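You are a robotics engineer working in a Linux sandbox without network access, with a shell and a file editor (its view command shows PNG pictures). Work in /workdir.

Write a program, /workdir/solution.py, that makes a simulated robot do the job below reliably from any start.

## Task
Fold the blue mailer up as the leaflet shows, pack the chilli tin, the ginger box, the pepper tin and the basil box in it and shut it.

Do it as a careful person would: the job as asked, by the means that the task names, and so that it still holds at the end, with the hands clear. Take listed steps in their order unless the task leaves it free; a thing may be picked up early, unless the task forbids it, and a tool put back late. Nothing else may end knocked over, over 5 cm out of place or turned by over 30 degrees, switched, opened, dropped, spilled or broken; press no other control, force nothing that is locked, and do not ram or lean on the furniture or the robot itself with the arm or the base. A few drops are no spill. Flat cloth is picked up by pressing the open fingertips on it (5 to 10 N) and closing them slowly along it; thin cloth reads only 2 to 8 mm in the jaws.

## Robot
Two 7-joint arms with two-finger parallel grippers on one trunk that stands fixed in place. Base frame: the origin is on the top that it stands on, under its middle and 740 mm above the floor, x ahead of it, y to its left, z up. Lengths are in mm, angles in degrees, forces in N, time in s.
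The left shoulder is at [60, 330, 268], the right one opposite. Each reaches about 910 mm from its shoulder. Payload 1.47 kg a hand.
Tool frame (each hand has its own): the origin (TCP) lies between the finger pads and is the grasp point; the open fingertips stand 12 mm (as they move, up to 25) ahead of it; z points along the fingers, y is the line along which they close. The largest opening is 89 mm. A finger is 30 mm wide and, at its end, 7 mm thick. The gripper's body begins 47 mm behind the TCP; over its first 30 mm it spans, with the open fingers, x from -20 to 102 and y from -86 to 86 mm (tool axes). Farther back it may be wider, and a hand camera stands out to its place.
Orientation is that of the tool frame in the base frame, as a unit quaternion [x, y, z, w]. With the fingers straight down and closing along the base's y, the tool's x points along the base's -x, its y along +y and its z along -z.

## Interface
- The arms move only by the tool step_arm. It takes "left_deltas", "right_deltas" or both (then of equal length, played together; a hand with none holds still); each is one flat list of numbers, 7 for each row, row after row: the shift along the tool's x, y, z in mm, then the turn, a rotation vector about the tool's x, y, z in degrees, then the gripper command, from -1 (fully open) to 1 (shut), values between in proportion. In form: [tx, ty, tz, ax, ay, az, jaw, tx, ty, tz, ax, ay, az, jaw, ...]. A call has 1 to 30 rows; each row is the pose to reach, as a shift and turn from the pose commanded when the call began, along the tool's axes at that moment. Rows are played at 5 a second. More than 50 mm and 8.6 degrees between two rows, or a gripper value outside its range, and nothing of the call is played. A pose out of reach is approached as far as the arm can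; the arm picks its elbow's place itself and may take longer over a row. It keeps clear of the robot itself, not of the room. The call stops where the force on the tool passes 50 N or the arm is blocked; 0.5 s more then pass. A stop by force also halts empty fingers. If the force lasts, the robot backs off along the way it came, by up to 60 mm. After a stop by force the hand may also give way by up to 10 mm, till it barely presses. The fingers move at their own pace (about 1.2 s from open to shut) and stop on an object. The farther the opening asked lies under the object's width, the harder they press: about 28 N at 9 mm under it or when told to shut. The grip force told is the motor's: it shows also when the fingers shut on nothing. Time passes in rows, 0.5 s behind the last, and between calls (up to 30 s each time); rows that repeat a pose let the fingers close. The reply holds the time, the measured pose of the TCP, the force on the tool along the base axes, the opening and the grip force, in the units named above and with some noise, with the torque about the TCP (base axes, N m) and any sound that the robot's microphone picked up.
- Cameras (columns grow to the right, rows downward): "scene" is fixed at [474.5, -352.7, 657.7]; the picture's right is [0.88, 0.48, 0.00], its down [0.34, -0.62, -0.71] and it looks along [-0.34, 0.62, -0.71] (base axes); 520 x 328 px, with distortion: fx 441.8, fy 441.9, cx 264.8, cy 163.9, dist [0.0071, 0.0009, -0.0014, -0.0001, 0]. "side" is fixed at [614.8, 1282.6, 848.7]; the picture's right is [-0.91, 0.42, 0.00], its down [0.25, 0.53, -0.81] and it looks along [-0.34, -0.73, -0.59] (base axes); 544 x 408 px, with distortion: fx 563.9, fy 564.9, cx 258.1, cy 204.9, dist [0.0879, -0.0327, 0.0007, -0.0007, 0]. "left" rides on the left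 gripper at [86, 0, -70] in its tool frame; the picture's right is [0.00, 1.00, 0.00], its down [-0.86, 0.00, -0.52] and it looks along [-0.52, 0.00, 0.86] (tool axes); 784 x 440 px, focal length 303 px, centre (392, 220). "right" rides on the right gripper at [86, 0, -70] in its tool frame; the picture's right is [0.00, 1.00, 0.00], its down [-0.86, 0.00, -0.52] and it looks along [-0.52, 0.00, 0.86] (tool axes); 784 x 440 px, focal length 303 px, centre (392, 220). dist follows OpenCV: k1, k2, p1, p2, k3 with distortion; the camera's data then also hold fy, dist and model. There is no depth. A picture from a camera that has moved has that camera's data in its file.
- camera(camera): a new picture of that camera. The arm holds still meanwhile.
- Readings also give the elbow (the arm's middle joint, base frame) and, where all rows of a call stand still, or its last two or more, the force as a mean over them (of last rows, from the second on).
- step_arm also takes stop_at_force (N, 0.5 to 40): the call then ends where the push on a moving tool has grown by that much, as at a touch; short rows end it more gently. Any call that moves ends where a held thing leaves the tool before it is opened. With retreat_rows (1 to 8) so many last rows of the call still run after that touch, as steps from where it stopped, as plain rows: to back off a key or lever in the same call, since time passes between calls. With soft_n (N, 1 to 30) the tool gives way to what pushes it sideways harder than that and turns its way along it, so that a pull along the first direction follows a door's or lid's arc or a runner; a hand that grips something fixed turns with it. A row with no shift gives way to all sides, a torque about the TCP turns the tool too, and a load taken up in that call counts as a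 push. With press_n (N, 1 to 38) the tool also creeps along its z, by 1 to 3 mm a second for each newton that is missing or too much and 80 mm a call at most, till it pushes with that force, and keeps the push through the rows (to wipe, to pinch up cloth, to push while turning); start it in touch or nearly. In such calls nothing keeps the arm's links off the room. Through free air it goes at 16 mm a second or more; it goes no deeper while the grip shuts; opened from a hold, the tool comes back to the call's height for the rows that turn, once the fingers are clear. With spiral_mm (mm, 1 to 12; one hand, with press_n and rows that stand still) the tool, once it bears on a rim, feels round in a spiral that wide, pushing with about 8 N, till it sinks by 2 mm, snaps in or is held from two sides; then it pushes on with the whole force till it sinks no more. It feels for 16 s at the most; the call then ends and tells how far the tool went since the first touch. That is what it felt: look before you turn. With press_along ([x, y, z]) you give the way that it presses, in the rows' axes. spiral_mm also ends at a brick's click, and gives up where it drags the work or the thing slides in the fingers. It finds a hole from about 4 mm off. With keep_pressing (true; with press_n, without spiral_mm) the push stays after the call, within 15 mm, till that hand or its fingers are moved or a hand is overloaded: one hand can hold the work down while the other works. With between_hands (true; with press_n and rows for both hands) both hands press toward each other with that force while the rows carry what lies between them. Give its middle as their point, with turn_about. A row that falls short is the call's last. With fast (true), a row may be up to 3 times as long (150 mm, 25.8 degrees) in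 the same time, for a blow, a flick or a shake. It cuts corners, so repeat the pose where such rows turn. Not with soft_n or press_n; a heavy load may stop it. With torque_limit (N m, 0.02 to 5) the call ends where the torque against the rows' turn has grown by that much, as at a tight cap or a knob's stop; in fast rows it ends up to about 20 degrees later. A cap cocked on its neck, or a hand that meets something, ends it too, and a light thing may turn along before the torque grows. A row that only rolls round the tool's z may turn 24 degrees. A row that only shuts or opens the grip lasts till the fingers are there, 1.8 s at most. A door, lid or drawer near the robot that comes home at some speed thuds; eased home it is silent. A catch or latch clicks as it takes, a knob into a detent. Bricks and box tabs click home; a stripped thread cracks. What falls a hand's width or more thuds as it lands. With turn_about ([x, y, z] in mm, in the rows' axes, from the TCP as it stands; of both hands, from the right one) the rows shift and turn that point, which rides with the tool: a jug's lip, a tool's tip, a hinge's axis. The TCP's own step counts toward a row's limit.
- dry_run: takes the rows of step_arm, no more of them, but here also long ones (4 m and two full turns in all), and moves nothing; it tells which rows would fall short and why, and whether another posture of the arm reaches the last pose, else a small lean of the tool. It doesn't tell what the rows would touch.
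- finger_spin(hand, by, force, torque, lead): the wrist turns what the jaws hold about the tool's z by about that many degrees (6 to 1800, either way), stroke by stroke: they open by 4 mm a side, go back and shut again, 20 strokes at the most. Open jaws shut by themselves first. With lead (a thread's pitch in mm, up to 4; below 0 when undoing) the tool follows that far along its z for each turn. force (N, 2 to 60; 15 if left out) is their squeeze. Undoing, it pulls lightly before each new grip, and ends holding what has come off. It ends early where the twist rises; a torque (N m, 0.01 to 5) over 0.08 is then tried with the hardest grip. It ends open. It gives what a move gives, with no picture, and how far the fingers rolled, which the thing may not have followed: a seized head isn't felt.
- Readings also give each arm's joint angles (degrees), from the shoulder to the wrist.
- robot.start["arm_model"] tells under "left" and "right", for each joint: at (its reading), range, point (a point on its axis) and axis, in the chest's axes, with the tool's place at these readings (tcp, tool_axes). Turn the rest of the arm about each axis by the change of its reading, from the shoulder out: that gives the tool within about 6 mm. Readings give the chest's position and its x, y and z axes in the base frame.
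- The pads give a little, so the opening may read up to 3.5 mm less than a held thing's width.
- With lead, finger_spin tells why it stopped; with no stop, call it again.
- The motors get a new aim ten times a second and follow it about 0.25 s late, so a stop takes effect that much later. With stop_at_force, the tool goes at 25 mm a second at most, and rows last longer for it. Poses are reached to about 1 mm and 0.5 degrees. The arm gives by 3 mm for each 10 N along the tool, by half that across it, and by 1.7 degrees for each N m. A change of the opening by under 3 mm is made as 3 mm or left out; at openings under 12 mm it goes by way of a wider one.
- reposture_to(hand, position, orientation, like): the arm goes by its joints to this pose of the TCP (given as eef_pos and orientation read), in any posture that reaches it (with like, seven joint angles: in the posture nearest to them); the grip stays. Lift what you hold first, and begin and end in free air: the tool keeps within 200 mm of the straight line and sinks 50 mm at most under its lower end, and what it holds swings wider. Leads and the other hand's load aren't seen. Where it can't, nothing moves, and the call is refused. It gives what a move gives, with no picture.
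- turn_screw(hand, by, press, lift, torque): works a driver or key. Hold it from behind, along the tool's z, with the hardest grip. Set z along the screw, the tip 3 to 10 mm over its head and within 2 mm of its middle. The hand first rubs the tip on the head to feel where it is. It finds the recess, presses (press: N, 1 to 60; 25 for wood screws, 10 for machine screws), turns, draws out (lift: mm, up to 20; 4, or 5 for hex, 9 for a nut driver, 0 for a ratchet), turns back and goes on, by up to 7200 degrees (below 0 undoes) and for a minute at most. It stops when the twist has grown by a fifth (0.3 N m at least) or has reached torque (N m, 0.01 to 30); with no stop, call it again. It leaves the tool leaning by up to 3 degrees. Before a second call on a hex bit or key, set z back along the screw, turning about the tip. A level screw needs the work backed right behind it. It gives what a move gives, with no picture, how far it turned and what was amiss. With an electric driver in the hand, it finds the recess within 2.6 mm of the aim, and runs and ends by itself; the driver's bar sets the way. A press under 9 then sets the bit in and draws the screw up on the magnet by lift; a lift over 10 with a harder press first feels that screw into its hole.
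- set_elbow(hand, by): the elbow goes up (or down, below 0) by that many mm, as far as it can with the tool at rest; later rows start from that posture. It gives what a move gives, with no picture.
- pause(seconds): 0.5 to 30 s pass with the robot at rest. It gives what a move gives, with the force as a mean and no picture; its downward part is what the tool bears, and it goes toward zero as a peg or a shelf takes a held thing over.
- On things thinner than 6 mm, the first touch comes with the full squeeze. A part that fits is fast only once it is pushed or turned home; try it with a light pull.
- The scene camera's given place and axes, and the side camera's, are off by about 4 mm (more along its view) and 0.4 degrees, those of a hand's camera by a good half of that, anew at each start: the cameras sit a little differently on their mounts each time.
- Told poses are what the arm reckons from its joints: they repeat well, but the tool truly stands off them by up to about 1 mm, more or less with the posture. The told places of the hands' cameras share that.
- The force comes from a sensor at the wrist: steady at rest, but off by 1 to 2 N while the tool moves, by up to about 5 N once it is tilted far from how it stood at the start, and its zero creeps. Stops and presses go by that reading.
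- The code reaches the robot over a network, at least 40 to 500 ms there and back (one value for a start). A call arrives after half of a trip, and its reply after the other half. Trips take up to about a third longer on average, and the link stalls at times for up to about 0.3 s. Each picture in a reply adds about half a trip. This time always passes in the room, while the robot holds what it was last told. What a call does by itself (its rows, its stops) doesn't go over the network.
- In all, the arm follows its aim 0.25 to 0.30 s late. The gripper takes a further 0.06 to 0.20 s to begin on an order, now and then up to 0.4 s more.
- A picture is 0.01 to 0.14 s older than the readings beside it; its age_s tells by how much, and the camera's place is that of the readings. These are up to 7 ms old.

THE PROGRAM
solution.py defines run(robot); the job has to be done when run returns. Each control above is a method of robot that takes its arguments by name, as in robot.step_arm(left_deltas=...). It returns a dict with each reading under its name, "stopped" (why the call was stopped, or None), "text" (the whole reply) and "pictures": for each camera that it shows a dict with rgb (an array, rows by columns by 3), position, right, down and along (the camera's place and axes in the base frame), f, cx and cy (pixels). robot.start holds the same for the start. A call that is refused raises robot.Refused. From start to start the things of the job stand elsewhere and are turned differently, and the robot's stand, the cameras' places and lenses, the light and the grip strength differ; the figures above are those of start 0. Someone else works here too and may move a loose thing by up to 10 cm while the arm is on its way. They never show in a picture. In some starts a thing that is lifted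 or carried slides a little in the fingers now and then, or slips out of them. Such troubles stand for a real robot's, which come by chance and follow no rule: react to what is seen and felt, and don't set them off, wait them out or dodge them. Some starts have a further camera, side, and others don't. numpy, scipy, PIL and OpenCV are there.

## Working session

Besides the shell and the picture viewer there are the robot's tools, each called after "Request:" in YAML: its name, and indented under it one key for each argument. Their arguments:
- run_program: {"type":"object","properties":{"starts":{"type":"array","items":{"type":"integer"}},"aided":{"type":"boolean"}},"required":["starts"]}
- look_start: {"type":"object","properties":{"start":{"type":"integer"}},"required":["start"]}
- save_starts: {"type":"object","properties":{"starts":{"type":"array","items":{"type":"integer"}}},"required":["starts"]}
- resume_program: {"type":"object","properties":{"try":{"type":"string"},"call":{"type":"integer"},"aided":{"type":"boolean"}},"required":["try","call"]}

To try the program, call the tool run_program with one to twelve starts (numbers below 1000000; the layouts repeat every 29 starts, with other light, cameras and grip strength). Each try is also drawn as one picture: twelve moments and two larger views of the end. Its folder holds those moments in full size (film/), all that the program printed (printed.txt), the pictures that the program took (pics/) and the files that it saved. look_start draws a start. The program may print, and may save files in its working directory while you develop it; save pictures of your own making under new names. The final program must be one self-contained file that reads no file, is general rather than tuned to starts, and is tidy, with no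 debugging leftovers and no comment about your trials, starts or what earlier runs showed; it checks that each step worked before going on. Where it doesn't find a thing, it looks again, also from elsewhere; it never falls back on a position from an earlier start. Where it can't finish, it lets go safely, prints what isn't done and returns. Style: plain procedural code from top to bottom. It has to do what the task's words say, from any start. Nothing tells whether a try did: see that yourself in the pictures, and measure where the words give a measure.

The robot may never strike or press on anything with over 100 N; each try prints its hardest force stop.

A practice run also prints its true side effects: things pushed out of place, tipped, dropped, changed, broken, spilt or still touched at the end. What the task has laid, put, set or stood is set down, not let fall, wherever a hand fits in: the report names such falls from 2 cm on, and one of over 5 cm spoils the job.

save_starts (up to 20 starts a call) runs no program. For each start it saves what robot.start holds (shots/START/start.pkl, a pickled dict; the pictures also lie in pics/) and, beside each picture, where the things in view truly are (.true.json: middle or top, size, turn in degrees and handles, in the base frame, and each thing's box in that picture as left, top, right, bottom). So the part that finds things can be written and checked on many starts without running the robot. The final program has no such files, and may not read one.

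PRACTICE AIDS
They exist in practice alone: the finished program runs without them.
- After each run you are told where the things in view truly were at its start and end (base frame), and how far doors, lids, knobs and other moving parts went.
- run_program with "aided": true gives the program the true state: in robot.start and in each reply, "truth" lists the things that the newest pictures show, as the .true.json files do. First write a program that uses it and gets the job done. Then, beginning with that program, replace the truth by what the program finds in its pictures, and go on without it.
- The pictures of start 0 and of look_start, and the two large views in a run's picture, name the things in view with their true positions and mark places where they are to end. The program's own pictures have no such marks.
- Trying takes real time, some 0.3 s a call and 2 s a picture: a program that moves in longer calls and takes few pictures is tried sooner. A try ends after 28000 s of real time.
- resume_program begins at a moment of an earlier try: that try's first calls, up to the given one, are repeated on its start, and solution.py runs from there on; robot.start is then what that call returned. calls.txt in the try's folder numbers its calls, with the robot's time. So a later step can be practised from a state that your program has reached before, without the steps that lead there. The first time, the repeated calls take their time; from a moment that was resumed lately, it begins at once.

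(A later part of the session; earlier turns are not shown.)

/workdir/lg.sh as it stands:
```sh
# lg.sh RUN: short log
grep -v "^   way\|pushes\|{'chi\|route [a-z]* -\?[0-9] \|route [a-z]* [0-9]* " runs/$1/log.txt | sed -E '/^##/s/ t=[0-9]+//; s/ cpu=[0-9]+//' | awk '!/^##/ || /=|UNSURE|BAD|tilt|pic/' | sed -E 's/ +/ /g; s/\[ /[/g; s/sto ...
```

Request:
run_program:
  starts: [2,7,19,22,23,25,15,17,28,11]
  aided: true

```text
start 2: the program ran to its end; ended at 928 s after 612 calls; force stops 0; side effects: none; picture: runs/071_start2/film.png
truly, at the start (base frame, mm): blue mailer middle [296.0, 37.0, 2.0], turned 117.0 degrees; chilli tin middle [126.0, 580.0, 15.0], turned -92.0 degrees; blue mailer inside top [292.0, 35.0, 3.0], turned 117.0 degrees; ginger box middle [206.0, 577.0, 15.0], turned -92.0 degrees; pepper tin middle [286.0, 575.0, 15.0], turned -92.0 degrees; basil box middle [366.0, 572.0, 15.0], turned -92.0 degrees; blue checked towel middle [-26.0, 793.0, 16.0], its own corners [[108.0, 782.0, 1.0], [63.0, 856.0, 5.0], [-166.0, 781.0, 3.0], [-64.0, 656.0, 1.0]], 30% lying open; blue mailer left front ear middle [435.0, -35.0, 2.0], turned to -0.0 degrees (shut 90.0, open 0.0); blue mailer front wall middle [378.0, 79.0, 2.0], turned to 0.0 degrees (shut 90.0, open 0.0); blue mailer left outer wall middle [357.0, -84.0, 2.0], turned to 0.0 degrees (shut 90.0, open 0.0); green napkin middle [253.0, 786.0, 18.0], its own corners [[283.0, 770.0, 1.0], [293.0, 891.0, 10.0], [157.0, 781.0, 51.0], [183.0, 709.0, 1.0]], 30% lying open; blue mailer left wall top middle [373.0, -115.0, 2.0], turned to 0.0 degrees (shut 90.0, open 0.0); blue mailer left inner wall middle [388.0, -145.0, 2.0], turned to 0.0 degrees (shut 90.0, open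 0.0); blue mailer right front ear middle [320.0, 192.0, 2.0], turned to -0.0 degrees (shut 90.0, open 0.0); white parts tray middle [246.0, 576.0, 6.0], turned -92.0 degrees; blue mailer left back ear middle [272.0, -118.0, 2.0], turned to 0.0 degrees (shut 90.0, open 0.0)
truly, at the end (base frame, mm): blue mailer middle [329.0, -31.0, 2.0], turned 3.0 degrees; blue mailer lid middle [329.0, -30.0, 62.0], turned to 91.3 degrees (shut 90.0, open 0.0); blue mailer right wall top middle [429.0, -26.0, 65.0], turned to 80.4 degrees (shut 90.0, open 0.0); blue mailer front wall middle [332.0, -93.0, 33.0], turned to 89.3 degrees (shut 90.0, open 0.0); blue mailer tuck flap middle [332.0, -90.0, 32.0], turned to 88.3 degrees (shut 90.0, open 0.0); blue mailer right front ear middle [430.0, -60.0, 32.0], turned to 89.5 degrees (shut 90.0, open 0.0); blue mailer right lid wing middle [421.0, -26.0, 39.0], turned to 89.1 degrees (shut 90.0, open 0.0); blue mailer back wall middle [325.0, 30.0, 33.0], turned to 90.9 degrees (shut 90.0, open 0.0); blue mailer right inner wall middle [425.0, -26.0, 35.0], turned to 98.8 degrees (shut 90.0, open 0.0); blue mailer right outer wall middle [432.0, -25.0, 33.0], turned to 89.6 degrees (shut 90.0, open 0.0); blue mailer left wall top middle [229.0, -36.0, 65.0], turned to 80.5 degrees (shut 90.0, open 0.0); blue mailer right back ear middle [427.0, 8.0, 31.0], turned to 89.6 degrees (shut 90.0, open 0.0); blue mailer left lid wing middle [236.0, -35.0, 39.0], turned to 89.1 degrees (shut 90.0, open 0.0); blue mailer left inner wall middle [232.0, -36.0, 35.0], turned to 98.8 degrees (shut 90.0, open 0.0); blue mailer left outer wall middle [225.0, -36.0, 33.0], turned to 89.6 degrees (shut 90.0, open 0.0)
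truly, parts that move: blue mailer left front ear turns from 90 (shut) to 0 (open) degrees: -0 at the start, -17 to 148.7 on the way, 89.6 at the end; blue mailer front wall turns from 90 (shut) to 0 (open) degrees: 0 at the start, 0 to 142.6 on the way, 89.3 at the end; blue mailer left outer wall turns from 90 (shut) to 0 (open) degrees: 0 at the start, 0 to 90.4 on the way, 89.6 at the end; blue mailer left wall top turns from 90 (shut) to 0 (open) degrees: 0 at the start, 0 to 80.5 on the way, 80.5 at the end; blue mailer left inner wall turns from 90 (shut) to 0 (open) degrees: 0 at the start, 0 to 108.8 on the way, 98.8 at the end; blue mailer right front ear turns from 90 (shut) to 0 (open) degrees: -0 at the start, -17 to 151.1 on the way, 89.5 at the end; blue mailer left back ear turns from 90 (shut) to 0 (open) degrees: 0 at the start, -1 to 141.5 on the way, 89.5 at the end; blue mailer back wall turns from 90 (shut) to 0 (open) degrees: -0 at the start, -0 to 92.2 on the way, 90.9 at the end

start 7: the program ran to its end; ended at 1044 s after 589 calls; force stops 0; side effects: none; picture: runs/071_start7/film.png
truly, at the start (base frame, mm): blue mailer middle [311.0, 229.0, 2.0], turned 95.0 degrees; chilli tin middle [60.0, 570.0, 15.0], turned -91.0 degrees; blue mailer inside top [307.0, 229.0, 3.0], turned 95.0 degrees; ginger box middle [140.0, 569.0, 15.0], turned -91.0 degrees; pepper tin middle [220.0, 568.0, 15.0], turned -91.0 degrees; basil box middle [300.0, 568.0, 15.0], turned -91.0 degrees; blue checked towel middle [-26.0, 893.0, 16.0], its own corners [[108.0, 882.0, 1.0], [63.0, 956.0, 5.0], [-166.0, 881.0, 3.0], [-64.0, 756.0, 1.0]], 30% lying open; blue mailer left front ear middle [414.0, 110.0, 2.0], turned to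 -0.0 degrees (shut 90.0, open 0.0); white parts tray middle [180.0, 569.0, 6.0], turned -91.0 degrees; blue mailer left wall top middle [326.0, 60.0, 2.0], turned to 0.0 degrees (shut 90.0, open 0.0); blue mailer left inner wall middle [329.0, 26.0, 2.0], turned to 0.0 degrees (shut 90.0, open 0.0); blue mailer left outer wall middle [323.0, 95.0, 2.0], turned to 0.0 degrees (shut 90.0, open 0.0); green napkin middle [253.0, 886.0, 18.0], its own corners [[283.0, 870.0, 1.0], [293.0, 991.0, 10.0], [157.0, 881.0, 51.0], [183.0, 809.0, 1.0]], 30% lying open; blue mailer left back ear middle [231.0, 94.0, 2.0], turned to 0.0 degrees (shut 90.0, open 0.0); blue mailer front wall middle [404.0, 237.0, 2.0], turned to 0.0 degrees (shut 90.0, open 0.0); blue mailer back wall middle [219.0, 221.0, 2.0], turned to -0.0 degrees (shut 90.0, open 0.0)
truly, at the end (base frame, mm): blue mailer middle [358.0, 163.0, 2.0], turned 91.0 degrees; chilli tin middle [324.0, 218.0, 14.0], turned 95.0 degrees; blue mailer inside top [354.0, 163.0, 3.0], turned 91.0 degrees; ginger box middle [329.0, 129.0, 14.0], turned -89.0 degrees; pepper tin middle [444.0, 381.0, 11.0], turned 69.0 degrees; basil box middle [300.0, 568.0, 15.0], turned -91.0 degrees; blue mailer tuck flap middle [291.0, 161.0, 212.0], turned to 1.1 degrees (shut 90.0, open 0.0); blue mailer lid middle [294.0, 161.0, 124.0], turned to -1.3 degrees (shut 90.0, open 0.0); blue mailer right lid wing middle [290.0, 277.0, 125.0], turned to -1.2 degrees (shut 90.0, open 0.0); blue mailer left lid wing middle [297.0, 46.0, 125.0], turned to 0.2 degrees (shut 90.0, open 0.0); blue mailer right wall top middle [356.0, 263.0, 65.0], turned to 86.0 degrees (shut 90.0, open 0.0); blue mailer back wall middle [296.0, 161.0, 33.0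], turned to 89.3 degrees (shut 90.0, open 0.0); blue mailer left wall top middle [361.0, 63.0, 65.0], turned to 80.6 degrees (shut 90.0, open 0.0); blue mailer right inner wall middle [356.0, 259.0, 34.0], turned to 93.3 degrees (shut 90.0, open 0.0); blue mailer right outer wall middle [355.0, 267.0, 33.0], turned to 89.6 degrees (shut 90.0, open 0.0); blue mailer right front ear middle [390.0, 264.0, 32.0], turned to 89.5 degrees (shut 90.0, open 0.0)
truly, parts that move: blue mailer left front ear turns from 90 (shut) to 0 (open) degrees: -0 at the start, -14.6 to 151 on the way, 89.6 at the end; blue mailer left wall top turns from 90 (shut) to 0 (open) degrees: 0 at the start, -0.2 to 80.6 on the way, 80.6 at the end; blue mailer left inner wall turns from 90 (shut) to 0 (open) degrees: 0 at the start, 0 to 109.4 on the way, 98.7 at the end; blue mailer left outer wall turns from 90 (shut) to 0 (open) degrees: 0 at the start, -0.3 to 90.4 on the way, 89.6 at the end; blue mailer left back ear turns from 90 (shut) to 0 (open) degrees: 0 at the start, -4.2 to 142.5 on the way, 89.5 at the end; blue mailer front wall turns from 90 (shut) to 0 (open) degrees: 0 at the start, 0 to 141.9 on the way, 90.1 at the end; blue mailer back wall turns from 90 (shut) to 0 (open) degrees: -0 at the start, -0 to 92.2 on the way, 89.3 at the end; blue mailer left lid wing turns from 90 (shut) to 0 (open) degrees: 0 at the start, 0 to 0.3 on the way, 0.2 at the end

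start 19: the program ran to its end; ended at 1107 s after 635 calls; force stops 0; side effects: none; picture: runs/071_start19/film.png
truly, at the start (base frame, mm): blue mailer middle [230.0, 187.0, 2.0], turned 74.0 degrees; chilli tin middle [41.0, 538.0, 15.0], turned -74.0 degrees; blue mailer inside top [227.0, 188.0, 3.0], turned 74.0 degrees; ginger box middle [118.0, 561.0, 15.0], turned -74.0 degrees; pepper tin middle [195.0, 583.0, 15.0], turned -74.0 degrees; basil box middle [272.0, 605.0, 15.0], turned -74.0 degrees; blue mailer left front ear middle [283.0, 39.0, 2.0], turned to -0.0 degrees (shut 90.0, open 0.0); blue mailer front wall middle [320.0, 161.0, 2.0], turned to 0.0 degrees (shut 90.0, open 0.0); green napkin middle [203.0, 836.0, 18.0], its own corners [[233.0, 820.0, 1.0], [243.0, 941.0, 10.0], [107.0, 831.0, 51.0], [133.0, 759.0, 1.0]], 30% lying open; blue checked towel middle [-76.0, 843.0, 16.0], its own corners [[58.0, 832.0, 1.0], [13.0, 906.0, 5.0], [-216.0, 831.0, 3.0], [-114.0, 706.0, 1.0]], 30% lying open; white parts tray middle [157.0, 572.0, 6.0], turned -74.0 degrees; blue mailer left outer wall middle [193.0, 57.0, 2.0], turned to 0.0 degrees (shut 90.0, open 0.0); blue mailer left wall top middle [183.0, 24.0, 2.0], turned to 0.0 degrees (shut 90.0, open 0.0); blue mailer left inner wall middle [174.0, -9.0, 2.0], turned to 0.0 degrees (shut 90.0, open 0.0); blue mailer right front ear middle [354.0, 284.0, 2.0], turned to -0.0 degrees (shut 90.0, open 0.0); blue mailer left back ear middle [107.0, 90.0, 2.0], turned to 0.0 degrees (shut 90.0, open 0.0)
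truly, at the end (base frame, mm): blue mailer left wall top middle [328.0, 127.0, 65.0], turned to 80.4 degrees (shut 90.0, open 0.0); blue mailer right wall top middle [314.0, -73.0, 64.0], turned to 94.0 degrees (shut 90.0, open 0.0); blue mailer lid middle [321.0, 27.0, 62.0], turned to 91.3 degrees (shut 90.0, open 0.0); blue mailer left lid wing middle [328.0, 119.0, 39.0], turned to 89.1 degrees (shut 90.0, open 0.0); blue mailer left inner wall middle [328.0, 123.0, 35.0], turned to 98.8 degrees (shut 90.0, open 0.0); blue mailer left outer wall middle [329.0, 130.0, 33.0], turned to 89.6 degrees (shut 90.0, open 0.0); blue mailer right lid wing middle [315.0, -66.0, 39.0], turned to 88.0 degrees (shut 90.0, open 0.0); blue mailer right outer wall middle [313.0, -76.0, 33.0], turned to 89.6 degrees (shut 90.0, open 0.0); blue mailer right inner wall middle [314.0, -70.0, 33.0], turned to 86.3 degrees (shut 90.0, open 0.0); blue mailer back wall middle [382.0, 22.0, 33.0], turned to 90.9 degrees (shut 90.0, open 0.0); blue mailer tuck flap middle [262.0, 31.0, 32.0], turned to 88.3 degrees (shut 90.0, open 0.0); blue mailer front wall middle [259.0, 31.0, 33.0], turned to 89.4 degrees (shut 90.0, open 0.0)
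truly, parts that move: blue mailer left front ear turns from 90 (shut) to 0 (open) degrees: -0 at the start, -16.1 to 149.9 on the way, 89.6 at the end; blue mailer front wall turns from 90 (shut) to 0 (open) degrees: 0 at the start, 0 to 142.3 on the way, 89.4 at the end; blue mailer left outer wall turns from 90 (shut) to 0 (open) degrees: 0 at the start, 0 to 90.4 on the way, 89.6 at the end; blue mailer left wall top turns from 90 (shut) to 0 (open) degrees: 0 at the start, 0 to 80.4 on the way, 80.4 at the end; blue mailer left inner wall turns from 90 (shut) to 0 (open) degrees: 0 at the start, 0 to 109.6 on the way, 98.8 at the end; blue mailer right front ear turns from 90 (shut) to 0 (open) degrees: -0 at the start, -16.1 to 149.7 on the way, 89.5 at the end; blue mailer left back ear turns from 90 (shut) to 0 (open) degrees: 0 at the start, -0.9 to 143.8 on the way, 89.6 at the end; blue mailer right outer wall turns from 90 (shut) to 0 (open) degrees: 0 at the start, 0 to 90.4 on the way, 89.6 at the end

start 22: the program ran to its end; ended at 929 s after 630 calls; force stops 0; side effects: none; picture: runs/071_start22/film.png
truly, at the start (base frame, mm): blue mailer middle [249.0, 153.0, 2.0], turned 123.0 degrees; chilli tin middle [43.0, 598.0, 15.0], turned -107.0 degrees; blue mailer inside top [246.0, 151.0, 3.0], turned 123.0 degrees; ginger box middle [120.0, 574.0, 15.0], turned -107.0 degrees; pepper tin middle [196.0, 550.0, 15.0], turned -107.0 degrees; basil box middle [272.0, 526.0, 15.0], turned -107.0 degrees; blue mailer left front ear middle [396.0, 97.0, 2.0], turned to -0.0 degrees (shut 90.0, open 0.0); blue mailer left inner wall middle [361.0, -18.0, 2.0], turned to 0.0 degrees (shut 90.0, open 0.0); blue mailer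 left wall top middle [342.0, 11.0, 2.0], turned to 0.0 degrees (shut 90.0, open 0.0); blue mailer left outer wall middle [323.0, 40.0, 2.0], turned to 0.0 degrees (shut 90.0, open 0.0); green napkin middle [203.0, 836.0, 18.0], its own corners [[233.0, 820.0, 1.0], [243.0, 941.0, 10.0], [107.0, 831.0, 51.0], [133.0, 759.0, 1.0]], 30% lying open; blue checked towel middle [-76.0, 843.0, 16.0], its own corners [[58.0, 832.0, 1.0], [13.0, 906.0, 5.0], [-216.0, 831.0, 3.0], [-114.0, 706.0, 1.0]], 30% lying open; blue mailer front wall middle [327.0, 204.0, 2.0], turned to 0.0 degrees (shut 90.0, open 0.0); blue mailer left back ear middle [242.0, -4.0, 2.0], turned to 0.0 degrees (shut 90.0, open 0.0); white parts tray middle [158.0, 562.0, 6.0], turned -107.0 degrees; blue mailer back wall middle [171.0, 102.0, 2.0], turned to -0.0 degrees (shut 90.0, open 0.0)
truly, at the end (base frame, mm): blue mailer left wall top middle [331.0, 129.0, 65.0], turned to 85.4 degrees (shut 90.0, open 0.0); blue mailer right wall top middle [328.0, -72.0, 64.0], turned to 94.0 degrees (shut 90.0, open 0.0); blue mailer lid middle [330.0, 28.0, 62.0], turned to 91.4 degrees (shut 90.0, open 0.0); blue mailer left lid wing middle [331.0, 121.0, 39.0], turned to 89.1 degrees (shut 90.0, open 0.0); blue mailer right lid wing middle [329.0, -64.0, 39.0], turned to 88.0 degrees (shut 90.0, open 0.0); blue mailer left inner wall middle [331.0, 125.0, 34.0], turned to 93.9 degrees (shut 90.0, open 0.0); blue mailer left outer wall middle [331.0, 132.0, 33.0], turned to 89.6 degrees (shut 90.0, open 0.0); blue mailer right outer wall middle [328.0, -75.0, 33.0], turned to 89.6 degrees (shut 90.0, open 0.0); blue mailer right inner wall middle [328.0, -69.0, 33.0], turned to 86.3 degrees (shut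 90.0, open 0.0); blue mailer back wall middle [391.0, 28.0, 33.0], turned to 90.8 degrees (shut 90.0, open 0.0); blue mailer tuck flap middle [271.0, 29.0, 32.0], turned to 88.1 degrees (shut 90.0, open 0.0); blue mailer front wall middle [268.0, 29.0, 33.0], turned to 89.4 degrees (shut 90.0, open 0.0)
truly, parts that move: blue mailer left front ear turns from 90 (shut) to 0 (open) degrees: -0 at the start, -13.3 to 150.8 on the way, 89.5 at the end; blue mailer left inner wall turns from 90 (shut) to 0 (open) degrees: 0 at the start, 0 to 110.7 on the way, 93.9 at the end; blue mailer left wall top turns from 90 (shut) to 0 (open) degrees: 0 at the start, -0.3 to 85.9 on the way, 85.4 at the end; blue mailer left outer wall turns from 90 (shut) to 0 (open) degrees: 0 at the start, -0.4 to 90.4 on the way, 89.6 at the end; blue mailer front wall turns from 90 (shut) to 0 (open) degrees: 0 at the start, 0 to 141.2 on the way, 89.4 at the end; blue mailer left back ear turns from 90 (shut) to 0 (open) degrees: 0 at the start, -3.5 to 141.9 on the way, 89.6 at the end; blue mailer back wall turns from 90 (shut) to 0 (open) degrees: -0 at the start, -0 to 91.4 on the way, 90.8 at the end; blue mailer left lid wing turns from 90 (shut) to 0 (open) degrees: 0 at the start, 0 to 146.2 on the way, 89.1 at the end

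start 23: the program ran to its end; ended at 987 s after 619 calls; force stops 0; side effects: none; picture: runs/071_start23/film.png
truly, at the start (base frame, mm): blue mailer middle [251.0, 170.0, 2.0], turned 78.0 degrees; chilli tin middle [343.0, 545.0, 15.0], turned 77.0 degrees; blue mailer inside top [247.0, 170.0, 3.0], turned 78.0 degrees; ginger box middle [265.0, 564.0, 15.0], turned 77.0 degrees; pepper tin middle [187.0, 582.0, 15.0], turned 77.0 degrees; basil box middle [109.0, 601.0, 15.0], turned 77.0 degrees; green napkin middle [203.0, 836.0, 18.0], its own corners [[233.0, 820.0, 1.0], [243.0, 941.0, 10.0], [107.0, 831.0, 51.0], [133.0, 759.0, 1.0]], 30% lying open; blue mailer left front ear middle [313.0, 26.0, 2.0], turned to -0.0 degrees (shut 90.0, open 0.0); blue checked towel middle [-77.0, 843.0, 16.0], its own corners [[58.0, 832.0, 1.0], [13.0, 906.0, 5.0], [-216.0, 831.0, 3.0], [-114.0, 706.0, 1.0]], 30% lying open; blue mailer front wall middle [341.0, 150.0, 2.0], turned to 0.0 degrees (shut 90.0, open 0.0); white parts tray middle [226.0, 573.0, 6.0], turned 77.0 degrees; blue mailer left outer wall middle [222.0, 38.0, 2.0], turned to 0.0 degrees (shut 90.0, open 0.0); blue mailer left wall top middle [214.0, 4.0, 2.0], turned to 0.0 degrees (shut 90.0, open 0.0); blue mailer right front ear middle [367.0, 275.0, 2.0], turned to -0.0 degrees (shut 90.0, open 0.0); blue mailer left inner wall middle [207.0, -30.0, 2.0], turned to 0.0 degrees (shut 90.0, open 0.0); blue mailer right outer wall middle [279.0, 302.0, 2.0], turned to 0.0 degrees (shut 90.0, open 0.0)
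truly, at the end (base frame, mm): blue mailer left wall top middle [324.0, 138.0, 65.0], turned to 82.2 degrees (shut 90.0, open 0.0); blue mailer right wall top middle [328.0, -63.0, 64.0], turned to 93.8 degrees (shut 90.0, open 0.0); blue mailer lid middle [326.0, 38.0, 62.0], turned to 91.4 degrees (shut 90.0, open 0.0); blue mailer left lid wing middle [325.0, 130.0, 39.0], turned to 89.1 degrees (shut 90.0, open 0.0); blue mailer right lid wing middle [328.0, -55.0, 39.0], turned to 88.1 degrees (shut 90.0, open 0.0); blue mailer left inner wall middle [324.0, 134.0, 34.0], turned to 97.1 degrees (shut 90.0, open 0.0); blue mailer left outer wall middle [324.0, 141.0, 33.0], turned to 89.6 degrees (shut 90.0, open 0.0); blue mailer right outer wall middle [328.0, -66.0, 33.0], turned to 89.6 degrees (shut 90.0, open 0.0); blue mailer right inner wall middle [328.0, -59.0, 33.0], turned to 86.4 degrees (shut 90.0, open 0.0); blue mailer back wall middle [387.0, 39.0, 33.0], turned to 90.8 degrees (shut 90.0, open 0.0); blue mailer tuck flap middle [267.0, 36.0, 32.0], turned to 88.2 degrees (shut 90.0, open 0.0); blue mailer front wall middle [264.0, 36.0, 33.0], turned to 89.4 degrees (shut 90.0, open 0.0)
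truly, parts that move: blue mailer left front ear turns from 90 (shut) to 0 (open) degrees: -0 at the start, -13.5 to 150.5 on the way, 89.5 at the end; blue mailer front wall turns from 90 (shut) to 0 (open) degrees: 0 at the start, 0 to 141.4 on the way, 89.4 at the end; blue mailer left outer wall turns from 90 (shut) to 0 (open) degrees: 0 at the start, 0 to 90.5 on the way, 89.6 at the end; blue mailer left wall top turns from 90 (shut) to 0 (open) degrees: 0 at the start, -0.1 to 83 on the way, 82.2 at the end; blue mailer right front ear turns from 90 (shut) to 0 (open) degrees: -0 at the start, -13.5 to 152.1 on the way, 89.5 at the end; blue mailer left inner wall turns from 90 (shut) to 0 (open) degrees: 0 at the start, 0 to 123.4 on the way, 97.1 at the end; blue mailer right outer wall turns from 90 (shut) to 0 (open) degrees: 0 at the start, 0 to 90.4 on the way, 89.6 at the end; blue mailer right wall top turns from 90 (shut) to 0 (open) degrees: 0 at the start, -0.2 to 93.9 on the way, 93.8 at the end

start 25: the program ran to its end; ended at 1314 s after 679 calls; force stops 0; side effects: none; picture: runs/071_start25/film.png
truly, at the start (base frame, mm): blue mailer middle [159.0, 117.0, 2.0], turned 64.0 degrees; chilli tin middle [278.0, 532.0, 15.0], turned 84.0 degrees; blue mailer inside top [155.0, 119.0, 3.0], turned 64.0 degrees; ginger box middle [198.0, 540.0, 15.0], turned 84.0 degrees; pepper tin middle [119.0, 548.0, 15.0], turned 84.0 degrees; basil box middle [39.0, 557.0, 15.0], turned 84.0 degrees; green napkin middle [153.0, 786.0, 18.0], its own corners [[183.0, 770.0, 1.0], [193.0, 891.0, 10.0], [57.0, 781.0, 51.0], [83.0, 709.0, 1.0]], 30% lying open; blue mailer right front ear middle [297.0, 192.0, 2.0], turned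 to -0.0 degrees (shut 90.0, open 0.0); blue mailer front wall middle [243.0, 77.0, 2.0], turned to 0.0 degrees (shut 90.0, open 0.0); blue checked towel middle [-126.0, 793.0, 16.0], its own corners [[8.0, 782.0, 1.0], [-37.0, 856.0, 5.0], [-266.0, 781.0, 3.0], [-164.0, 656.0, 1.0]], 30% lying open; white parts tray middle [158.0, 544.0, 6.0], turned 84.0 degrees; blue mailer right outer wall middle [217.0, 239.0, 2.0], turned to 0.0 degrees (shut 90.0, open 0.0); blue mailer right wall top middle [232.0, 270.0, 2.0], turned to 0.0 degrees (shut 90.0, open 0.0); blue mailer left front ear middle [187.0, -37.0, 2.0], turned to -0.0 degrees (shut 90.0, open 0.0); blue mailer right inner wall middle [247.0, 301.0, 2.0], turned to 0.0 degrees (shut 90.0, open 0.0)
truly, at the end (base frame, mm): blue mailer left wall top middle [339.0, 38.0, 65.0], turned to 80.7 degrees (shut 90.0, open 0.0); blue mailer left lid wing middle [331.0, 39.0, 39.0], turned to 89.1 degrees (shut 90.0, open 0.0); blue mailer left inner wall middle [335.0, 39.0, 35.0], turned to 98.6 degrees (shut 90.0, open 0.0); blue mailer left outer wall middle [342.0, 38.0, 33.0], turned to 89.6 degrees (shut 90.0, open 0.0); blue mailer lid middle [239.0, 50.0, 62.0], turned to 91.2 degrees (shut 90.0, open 0.0); blue mailer front wall middle [247.0, 112.0, 33.0], turned to 89.3 degrees (shut 90.0, open 0.0); blue mailer tuck flap middle [247.0, 109.0, 32.0], turned to 88.4 degrees (shut 90.0, open 0.0); blue mailer back wall middle [232.0, -10.0, 33.0], turned to 91.0 degrees (shut 90.0, open 0.0); blue mailer right wall top middle [140.0, 63.0, 65.0], turned to 86.6 degrees (shut 90.0, open 0.0); blue mailer right inner wall middle [144.0, 62.0, 34.0], turned to 92.7 degrees (shut 90.0, open 0.0); blue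 mailer right outer wall middle [137.0, 63.0, 33.0], turned to 89.6 degrees (shut 90.0, open 0.0)
truly, parts that move: blue mailer right front ear turns from 90 (shut) to 0 (open) degrees: -0 at the start, -15 to 149.5 on the way, 89.5 at the end; blue mailer front wall turns from 90 (shut) to 0 (open) degrees: 0 at the start, 0 to 142 on the way, 89.3 at the end; blue mailer right outer wall turns from 90 (shut) to 0 (open) degrees: 0 at the start, -0.7 to 90.4 on the way, 89.6 at the end; blue mailer right wall top turns from 90 (shut) to 0 (open) degrees: 0 at the start, -0.3 to 87 on the way, 86.6 at the end; blue mailer left front ear turns from 90 (shut) to 0 (open) degrees: -0 at the start, -15 to 150.8 on the way, 89.6 at the end; blue mailer right inner wall turns from 90 (shut) to 0 (open) degrees: 0 at the start, 0 to 111.3 on the way, 92.7 at the end; blue mailer right back ear turns from 90 (shut) to 0 (open) degrees: 0 at the start, -4.2 to 143.2 on the way, 89.6 at the end; blue mailer back wall turns from 90 (shut) to 0 (open) degrees: -0 at the start, -0 to 92.2 on the way, 91 at the end

start 15: the program ran to its end; ended at 1407 s after 827 calls; force stops 0; side effects: none; picture: runs/071_start15/film.png
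truly, at the start (base frame, mm): blue mailer middle [226.0, -252.0, 2.0], turned 83.0 degrees; chilli tin middle [42.0, 168.0, 15.0], turned -91.0 degrees; blue mailer inside top [222.0, -252.0, 3.0], turned 83.0 degrees; ginger box middle [122.0, 167.0, 15.0], turned -91.0 degrees; pepper tin middle [202.0, 165.0, 15.0], turned -91.0 degrees; basil box middle [282.0, 164.0, 15.0], turned -91.0 degrees; blue mailer front wall middle [318.0, -264.0, 2.0], turned to 0.0 degrees (shut 90.0, open 0.0); blue mailer right front ear middle [333.0, -137.0, 2.0], turned to -0.0 degrees (shut 90.0, open 0.0); blue mailer left front ear middle [301.0, -390.0, 2.0], turned to -0.0 degrees (shut 90.0, open 0.0); blue mailer right outer wall middle [243.0, -118.0, 2.0], turned to 0.0 degrees (shut 90.0, open 0.0); blue mailer right wall top middle [247.0, -84.0, 2.0], turned to 0.0 degrees (shut 90.0, open 0.0); blue mailer right inner wall middle [252.0, -50.0, 2.0], turned to 0.0 degrees (shut 90.0, open 0.0); blue mailer left outer wall middle [209.0, -386.0, 2.0], turned to 0.0 degrees (shut 90.0, open 0.0); white parts tray middle [162.0, 166.0, 6.0], turned -91.0 degrees; blue mailer left wall top middle [204.0, -421.0, 2.0], turned to 0.0 degrees (shut 90.0, open 0.0); blue mailer back wall middle [133.0, -240.0, 2.0], turned to -0.0 degrees (shut 90.0, open 0.0)
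truly, at the end (base frame, mm): blue mailer right wall top middle [346.0, -74.0, 65.0], turned to 80.4 degrees (shut 90.0, open 0.0); blue mailer right lid wing middle [338.0, -73.0, 39.0], turned to 89.1 degrees (shut 90.0, open 0.0); blue mailer right inner wall middle [342.0, -73.0, 35.0], turned to 98.8 degrees (shut 90.0, open 0.0); blue mailer right outer wall middle [349.0, -74.0, 33.0], turned to 89.6 degrees (shut 90.0, open 0.0); blue mailer lid middle [246.0, -71.0, 62.0], turned to 91.3 degrees (shut 90.0, open 0.0); blue mailer front wall middle [244.0, -134.0, 33.0], turned to 89.4 degrees (shut 90.0, open 0.0); blue mailer tuck flap middle [245.0, -131.0, 32.0], turned to 88.3 degrees (shut 90.0, open 0.0); blue mailer back wall middle [247.0, -11.0, 33.0], turned to 90.9 degrees (shut 90.0, open 0.0); blue mailer left wall top middle [145.0, -70.0, 65.0], turned to 87.6 degrees (shut 90.0, open 0.0); blue mailer left inner wall middle [149.0, -70.0, 34.0], turned to 91.7 degrees (shut 90.0, open 0.0); blue mailer left outer wall middle [142.0, -70.0, 33.0], turned to 89.6 degrees (shut 90.0, open 0.0); white parts tray middle [161.0, 171.0, 6.0], turned -92.0 degrees
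truly, parts that move: blue mailer front wall turns from 90 (shut) to 0 (open) degrees: 0 at the start, 0 to 141.1 on the way, 89.4 at the end; blue mailer right front ear turns from 90 (shut) to 0 (open) degrees: -0 at the start, -13 to 153.5 on the way, 89.6 at the end; blue mailer left front ear turns from 90 (shut) to 0 (open) degrees: -0 at the start, -13 to 149.7 on the way, 89.5 at the end; blue mailer right outer wall turns from 90 (shut) to 0 (open) degrees: 0 at the start, -0.7 to 90.4 on the way, 89.6 at the end; blue mailer right wall top turns from 90 (shut) to 0 (open) degrees: 0 at the start, 0 to 80.4 on the way, 80.4 at the end; blue mailer right inner wall turns from 90 (shut) to 0 (open) degrees: 0 at the start, 0 to 109 on the way, 98.8 at the end; blue mailer left outer wall turns from 90 (shut) to 0 (open) degrees: 0 at the start, 0 to 90.5 on the way, 89.6 at the end; blue mailer left wall top turns from 90 (shut) to 0 (open) degrees: 0 at the start, -0.3 to 89.3 on the way, 87.6 at the end

start 17: the program ran to its end; ended at 1141 s after 749 calls; force stops 0; side effects: none; picture: runs/071_start17/film.png
truly, at the start (base frame, mm): blue mailer middle [219.0, 118.0, 2.0], turned 55.0 degrees; chilli tin middle [3.0, 503.0, 15.0], turned -73.0 degrees; blue mailer inside top [216.0, 120.0, 3.0], turned 55.0 degrees; ginger box middle [79.0, 526.0, 15.0], turned -73.0 degrees; pepper tin middle [156.0, 548.0, 15.0], turned -73.0 degrees; basil box middle [233.0, 571.0, 15.0], turned -73.0 degrees; blue mailer right front ear middle [367.0, 170.0, 2.0], turned to -0.0 degrees (shut 90.0, open 0.0); blue mailer front wall middle [295.0, 65.0, 2.0], turned to 0.0 degrees (shut 90.0, open 0.0); green napkin middle [153.0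, 786.0, 18.0], its own corners [[183.0, 770.0, 1.0], [193.0, 891.0, 10.0], [57.0, 781.0, 51.0], [83.0, 709.0, 1.0]], 30% lying open; blue mailer right outer wall middle [296.0, 229.0, 2.0], turned to 0.0 degrees (shut 90.0, open 0.0); blue mailer right wall top middle [316.0, 257.0, 2.0], turned to 0.0 degrees (shut 90.0, open 0.0); blue mailer left front ear middle [221.0, -39.0, 2.0], turned to -0.0 degrees (shut 90.0, open 0.0); blue mailer right inner wall middle [336.0, 286.0, 2.0], turned to 0.0 degrees (shut 90.0, open 0.0); blue checked towel middle [-126.0, 793.0, 16.0], its own corners [[8.0, 782.0, 1.0], [-37.0, 856.0, 5.0], [-266.0, 781.0, 3.0], [-164.0, 656.0, 1.0]], 30% lying open; white parts tray middle [118.0, 537.0, 6.0], turned -73.0 degrees; blue mailer left outer wall middle [142.0, 7.0, 2.0], turned to 0.0 degrees (shut 90.0, open 0.0)
truly, at the end (base frame, mm): blue mailer left wall top middle [349.0, 52.0, 65.0], turned to 80.7 degrees (shut 90.0, open 0.0); blue mailer left lid wing middle [341.0, 53.0, 39.0], turned to 89.1 degrees (shut 90.0, open 0.0); blue mailer left inner wall middle [345.0, 53.0, 35.0], turned to 98.6 degrees (shut 90.0, open 0.0); blue mailer left outer wall middle [352.0, 52.0, 33.0], turned to 89.6 degrees (shut 90.0, open 0.0); blue mailer lid middle [249.0, 59.0, 62.0], turned to 91.2 degrees (shut 90.0, open 0.0); blue mailer front wall middle [253.0, 121.0, 33.0], turned to 89.3 degrees (shut 90.0, open 0.0); blue mailer tuck flap middle [253.0, 118.0, 32.0], turned to 88.4 degrees (shut 90.0, open 0.0); blue mailer back wall middle [245.0, -1.0, 33.0], turned to 91.0 degrees (shut 90.0, open 0.0); blue mailer right wall top middle [149.0, 66.0, 65.0], turned to 87.7 degrees (shut 90.0, open 0.0); blue mailer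 right inner wall middle [153.0, 66.0, 34.0], turned to 91.7 degrees (shut 90.0, open 0.0); blue mailer right outer wall middle [146.0, 67.0, 33.0], turned to 89.6 degrees (shut 90.0, open 0.0)
truly, parts that move: blue mailer right front ear turns from 90 (shut) to 0 (open) degrees: -0 at the start, -13 to 151.3 on the way, 89.5 at the end; blue mailer front wall turns from 90 (shut) to 0 (open) degrees: 0 at the start, 0 to 141.1 on the way, 89.3 at the end; blue mailer right outer wall turns from 90 (shut) to 0 (open) degrees: 0 at the start, -0.3 to 90.4 on the way, 89.6 at the end; blue mailer right wall top turns from 90 (shut) to 0 (open) degrees: 0 at the start, -0.3 to 87.9 on the way, 87.7 at the end; blue mailer left front ear turns from 90 (shut) to 0 (open) degrees: -0 at the start, -13 to 150.8 on the way, 89.6 at the end; blue mailer right inner wall turns from 90 (shut) to 0 (open) degrees: 0 at the start, 0 to 111 on the way, 91.7 at the end; blue mailer left outer wall turns from 90 (shut) to 0 (open) degrees: 0 at the start, -0.4 to 90.4 on the way, 89.6 at the end; blue mailer right back ear turns from 90 (shut) to 0 (open) degrees: 0 at the start, -4.3 to 144.1 on the way, 89.5 at the end

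start 28: the program ran to its end; ended at 2635 s after 1264 calls; force stops 1, the hardest at 50 N; side effects: parcel lid is still touched; parcel flap is still touched; picture: runs/071_start28/film.png
truly, at the start (base frame, mm): blue mailer middle [149.0, -129.0, 2.0], turned -75.0 degrees; chilli tin middle [161.0, -551.0, 15.0], turned -69.0 degrees; blue mailer inside top [152.0, -128.0, 3.0], turned -75.0 degrees; ginger box middle [235.0, -522.0, 15.0], turned -69.0 degrees; pepper tin middle [310.0, -493.0, 15.0], turned -69.0 degrees; basil box middle [384.0, -463.0, 15.0], turned -69.0 degrees; mailer leaflet middle [543.0, -30.0, 133.0], turned -69.0 degrees; blue mailer tuck flap middle [412.0, -60.0, 2.0], turned to -0.0 degrees (shut 90.0, open 0.0); blue mailer lid middle [327.0, -83.0, 2.0], turned to -0.0 degrees (shut 90.0, open 0.0); blue mailer right lid wing middle [357.0, -194.0, 2.0], turned to 0.0 degrees (shut 90.0, open 0.0); blue mailer left lid wing middle [299.0, 29.0, 2.0], turned to 0.0 degrees (shut 90.0, open 0.0); green napkin middle [148.0, -786.0, 18.0], its own corners [[117.0, -770.0, 1.0], [107.0, -891.0, 10.0], [243.0, -781.0, 51.0], [218.0, -709.0, 1.0]], 30% lying open; blue mailer back wall middle [239.0, -106.0, 2.0], turned to -0.0 degrees (shut 90.0, open 0.0); blue mailer right back ear middle [270.0, -229.0, 2.0], turned to 0.0 degrees (shut 90.0, open 0.0); blue mailer left back ear middle [205.0, 17.0, 2.0], turned to 0.0 degrees (shut 90.0, open 0.0); blue mailer right outer wall middle [183.0, -260.0, 2.0], turned to 0.0 degrees (shut 90.0, open 0.0)
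truly, at the end (base frame, mm): blue mailer middle [447.0, -360.0, 160.0], turned -19.0 degrees; chilli tin middle [456.0, -353.0, 175.0], turned -19.0 degrees; blue mailer inside top [448.0, -356.0, 162.0], turned -19.0 degrees; ginger box middle [388.0, -330.0, 170.0], turned 161.0 degrees; pepper tin middle [446.0, -399.0, 166.0], turned -19.0 degrees; basil box middle [377.0, -376.0, 161.0], turned -19.0 degrees; blue mailer tuck flap middle [444.0, -332.0, 351.0], turned to 94.5 degrees (shut 90.0, open 0.0); blue mailer lid middle [456.0, -307.0, 294.0], turned to -7.5 degrees (shut 90.0, open 0.0); blue mailer left lid wing middle [354.0, -295.0, 289.0], turned to 66.6 degrees (shut 90.0, open 0.0); blue mailer right lid wing middle [538.0, -359.0, 300.0], turned to 84.1 degrees (shut 90.0, open 0.0); blue mailer back wall middle [463.0, -306.0, 203.0], turned to 86.1 degrees (shut 90.0, open 0.0); blue mailer right wall top middle [534.0, -402.0, 228.0], turned to 82.6 degrees (shut 90.0, open 0.0); blue mailer left back ear middle [356.0, -298.0, 192.0], turned to 81.0 degrees (shut 90.0, open 0.0); blue mailer left inner wall middle [318.0, -330.0, 215.0], turned to 65.2 degrees (shut 90.0, open 0.0); blue mailer right inner wall middle [534.0, -396.0, 198.0], turned to 96.7 degrees (shut 90.0, open 0.0); blue mailer front wall middle [425.0, -423.0, 178.0], turned to 89.7 degrees (shut 90.0, open 0.0)
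truly, parts that move: blue mailer tuck flap turns from 90 (shut) to 0 (open) degrees: -0 at the start, -2.2 to 125.5 on the way, 94.5 at the end; blue mailer lid turns from 90 (shut) to 0 (open) degrees: -0 at the start, -7.5 to 18.4 on the way, -7.5 at the end; blue mailer right lid wing turns from 90 (shut) to 0 (open) degrees: 0 at the start, -1.8 to 147.5 on the way, 84.1 at the end; blue mailer left lid wing turns from 90 (shut) to 0 (open) degrees: 0 at the start, -2.8 to 139.4 on the way, 66.6 at the end; blue mailer back wall turns from 90 (shut) to 0 (open) degrees: -0 at the start, -0 to 92.2 on the way, 86.1 at the end; blue mailer right back ear turns from 90 (shut) to 0 (open) degrees: 0 at the start, -3.6 to 138.5 on the way, 89.5 at the end; blue mailer left back ear turns from 90 (shut) to 0 (open) degrees: 0 at the start, -0.9 to 141.4 on the way, 81 at the end; blue mailer right outer wall turns from 90 (shut) to 0 (open) degrees: 0 at the start, 0 to 90.4 on the way, 89.6 at the end

start 11: the program ran to its end; ended at 787 s after 433 calls; force stops 0; side effects: none; picture: runs/071_start11/film.png
truly, at the start (base frame, mm): blue mailer middle [111.0, -209.0, 2.0], turned -46.0 degrees; chilli tin middle [291.0, -513.0, 15.0], turned -57.0 degrees; blue mailer inside top [114.0, -206.0, 3.0], turned -46.0 degrees; ginger box middle [358.0, -469.0, 15.0], turned -57.0 degrees; pepper tin middle [425.0, -425.0, 15.0], turned -57.0 degrees; basil box middle [492.0, -382.0, 15.0], turned -57.0 degrees; white parts tray middle [391.0, -447.0, 6.0], turned -57.0 degrees; blue mailer right inner wall middle [253.0, -356.0, 2.0], turned to 0.0 degrees (shut 90.0, open 0.0); blue mailer right wall top middle [229.0, -331.0, 2.0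], turned to 0.0 degrees (shut 90.0, open 0.0); mailer leaflet middle [442.0, 63.0, 133.0], turned -52.0 degrees; blue mailer right outer wall middle [205.0, -306.0, 2.0], turned to 0.0 degrees (shut 90.0, open 0.0); blue mailer right front ear middle [134.0, -364.0, 2.0], turned to -0.0 degrees (shut 90.0, open 0.0); blue mailer right back ear middle [265.0, -237.0, 2.0], turned to 0.0 degrees (shut 90.0, open 0.0); blue mailer tuck flap middle [307.0, -20.0, 2.0], turned to -0.0 degrees (shut 90.0, open 0.0); blue mailer right lid wing middle [324.0, -163.0, 2.0], turned to 0.0 degrees (shut 90.0, open 0.0); blue mailer lid middle [244.0, -81.0, 2.0], turned to -0.0 degrees (shut 90.0, open 0.0)
truly, at the end (base frame, mm): blue mailer middle [365.0, -123.0, 21.0], turned 140.0 degrees; chilli tin middle [291.0, -513.0, 15.0], turned -57.0 degrees; blue mailer inside top [362.0, -126.0, 21.0], turned 140.0 degrees; ginger box middle [358.0, -470.0, 15.0], turned -57.0 degrees; pepper tin middle [425.0, -426.0, 15.0], turned -57.0 degrees; basil box middle [493.0, -383.0, 15.0], turned -57.0 degrees; blue mailer left front ear middle [510.0, -147.0, 65.0], turned to -9.1 degrees (shut 90.0, open 0.0); blue mailer left outer wall middle [468.0, -209.0, 21.0], turned to 0.6 degrees (shut 90.0, open 0.0); blue mailer left wall top middle [495.0, -232.0, 21.0], turned to -0.2 degrees (shut 90.0, open 0.0); blue mailer left inner wall middle [521.0, -254.0, 22.0], turned to -0.1 degrees (shut 90.0, open 0.0); blue mailer left back ear middle [405.0, -272.0, 2.0], turned to 0.6 degrees (shut 90.0, open 0.0); blue mailer front wall middle [411.0, -68.0, 68.0], turned to 47.6 degrees (shut 90.0, open 0.0); blue mailer left lid wing middle [336.0, -336.0, 6.0], turned to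 1.0 degrees (shut 90.0, open 0.0); blue mailer back wall middle [307.0, -192.0, 2.0], turned to 17.6 degrees (shut 90.0, open 0.0); mailer leaflet middle [451.0, 69.0, 133.0], turned -52.0 degrees; blue mailer lid middle [248.0, -262.0, 6.0], turned to 4.5 degrees (shut 90.0, open 0.0)
truly, parts that move: blue mailer right inner wall turns from 90 (shut) to 0 (open) degrees: 0 at the start, 0 to 0 on the way, -0 at the end; blue mailer right wall top turns from 90 (shut) to 0 (open) degrees: 0 at the start, 0 to 0 on the way, -0 at the end; blue mailer right outer wall turns from 90 (shut) to 0 (open) degrees: 0 at the start, 0 to 1.2 on the way, 0.5 at the end; blue mailer right front ear turns from 90 (shut) to 0 (open) degrees: -0 at the start, -13.7 to -0 on the way, -1 at the end; blue mailer right back ear turns from 90 (shut) to 0 (open) degrees: 0 at the start, 0 to 0.1 on the way, 0.1 at the end; blue mailer tuck flap turns from 90 (shut) to 0 (open) degrees: -0 at the start, -0 to -0 on the way, -0 at the end; blue mailer right lid wing turns from 90 (shut) to 0 (open) degrees: 0 at the start, 0 to 0.2 on the way, 0.2 at the end; blue mailer lid turns from 90 (shut) to 0 (open) degrees: -0 at the start, -1.6 to 18.3 on the way, 4.5 at the end
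```

```bash
cd /workdir; cat tr.sh; for s in 2 7 19 22 23 25 15 17; do echo "-- $s"; sh tr.sh 071_start$s | cut -c1-210; done
```

```text
# tr.sh RUN [first call] [lines]: trouble lines of runs
D=runs/$1; [ -d $D ] || D="runs/$1*"; for d in $D; do r=$(basename $d); echo "=== $r"; sh lg.sh $r 400 | awk -v n=${2:-0} '/^==/&&$2>=n{on=1} on' | grep -v "^PEEK\|^ plan\|^ pick\|^ in fin\|click'\|^ ahead\|^ route\|: STOP" | awk '/^==/{last=$0; next} /^##/ && !/UNSURE|BAD|tilt/{next} {if(last){print last; last=""} print}' | sed -E 's/; the commanded.*//; s/oF [^]]*\]//; s/the force on the tool passed its limit/LIMIT/; s/the arm was //; s/ op 0.0 g[0-9]+//; s/reach>travel>go/GO/; s/ hand\):/)/; s/ on something outside//' | awk '{k=$3 $4 ($0~/blocked/)} !(k==p && /blocked/){print} {p=k}' | cut -c1-160 | head -${3:-24}; done
-- 2
=== 071_start2
== 590 t=888 shut_lid 
end 612 927.0 107
-- 7
=== 071_start7
== 429 t=730 pack pepper tin
pack: stopped (left) the held thing left the tool
== 444 t=752 pack 1 pepper tin
pack: the pepper tin is not in sight
== 484 t=844 pack 2 pepper tin
pack: the pepper tin is not in sight
== 521 t=919 pack 3 pepper tin
pack: the pepper tin is not in sight
== 557 t=992 pack 4 pepper tin
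pack: the pepper tin is not in sight
FAILED pack
end 589 1042.6 192
-- 19
=== 071_start19
== 382 t=690 pack chilli tin
 bring out 20 -133 [39.3 538.3 106.6 26.2] [19.3 678.3 100. ] 20.0
== 614 t=1062 shut_lid 
## 624 see56 [-1.6 1.1 -0.1] s0.7 574/596 BAD lid=83/82 flap=87/97
end 635 1105.3 164
-- 22
=== 071_start22
== 610 t=894 shut_lid 
end 630 927.8 151
-- 23
=== 071_start23
== 598 t=948 shut_lid 
end 619 985.5 145
-- 25
=== 071_start25
== 537 t=1056 fold_wing 1
## 560 see49 [-1. 1.5 0.1] s0.8 560/625 BAD rw=75/84/9
== 656 t=1263 shut_lid 
end 679 1311.2 227
-- 15
=== 071_start15
== 520 t=889 pack chilli tin
 bring out -3 -14 [40.6 167. 87.4 26.2] [160.6 27. 340. ] 20.0
== 803 t=1355 shut_lid 
end 827 1405.3 214
-- 17
=== 071_start17
== 454 t=712 pack chilli tin
 bring out 20 -115 [1.8 503. 106. 26.2] [1.8 663. 340. ] 20.0
== 497 t=779 pack ginger box
 bring out 20 -125 [79.7 525.5 106. 26.8] [279.7 445.5 60. ] 20.0
== 726 t=1100 shut_lid 
end 749 1139.7 203
```

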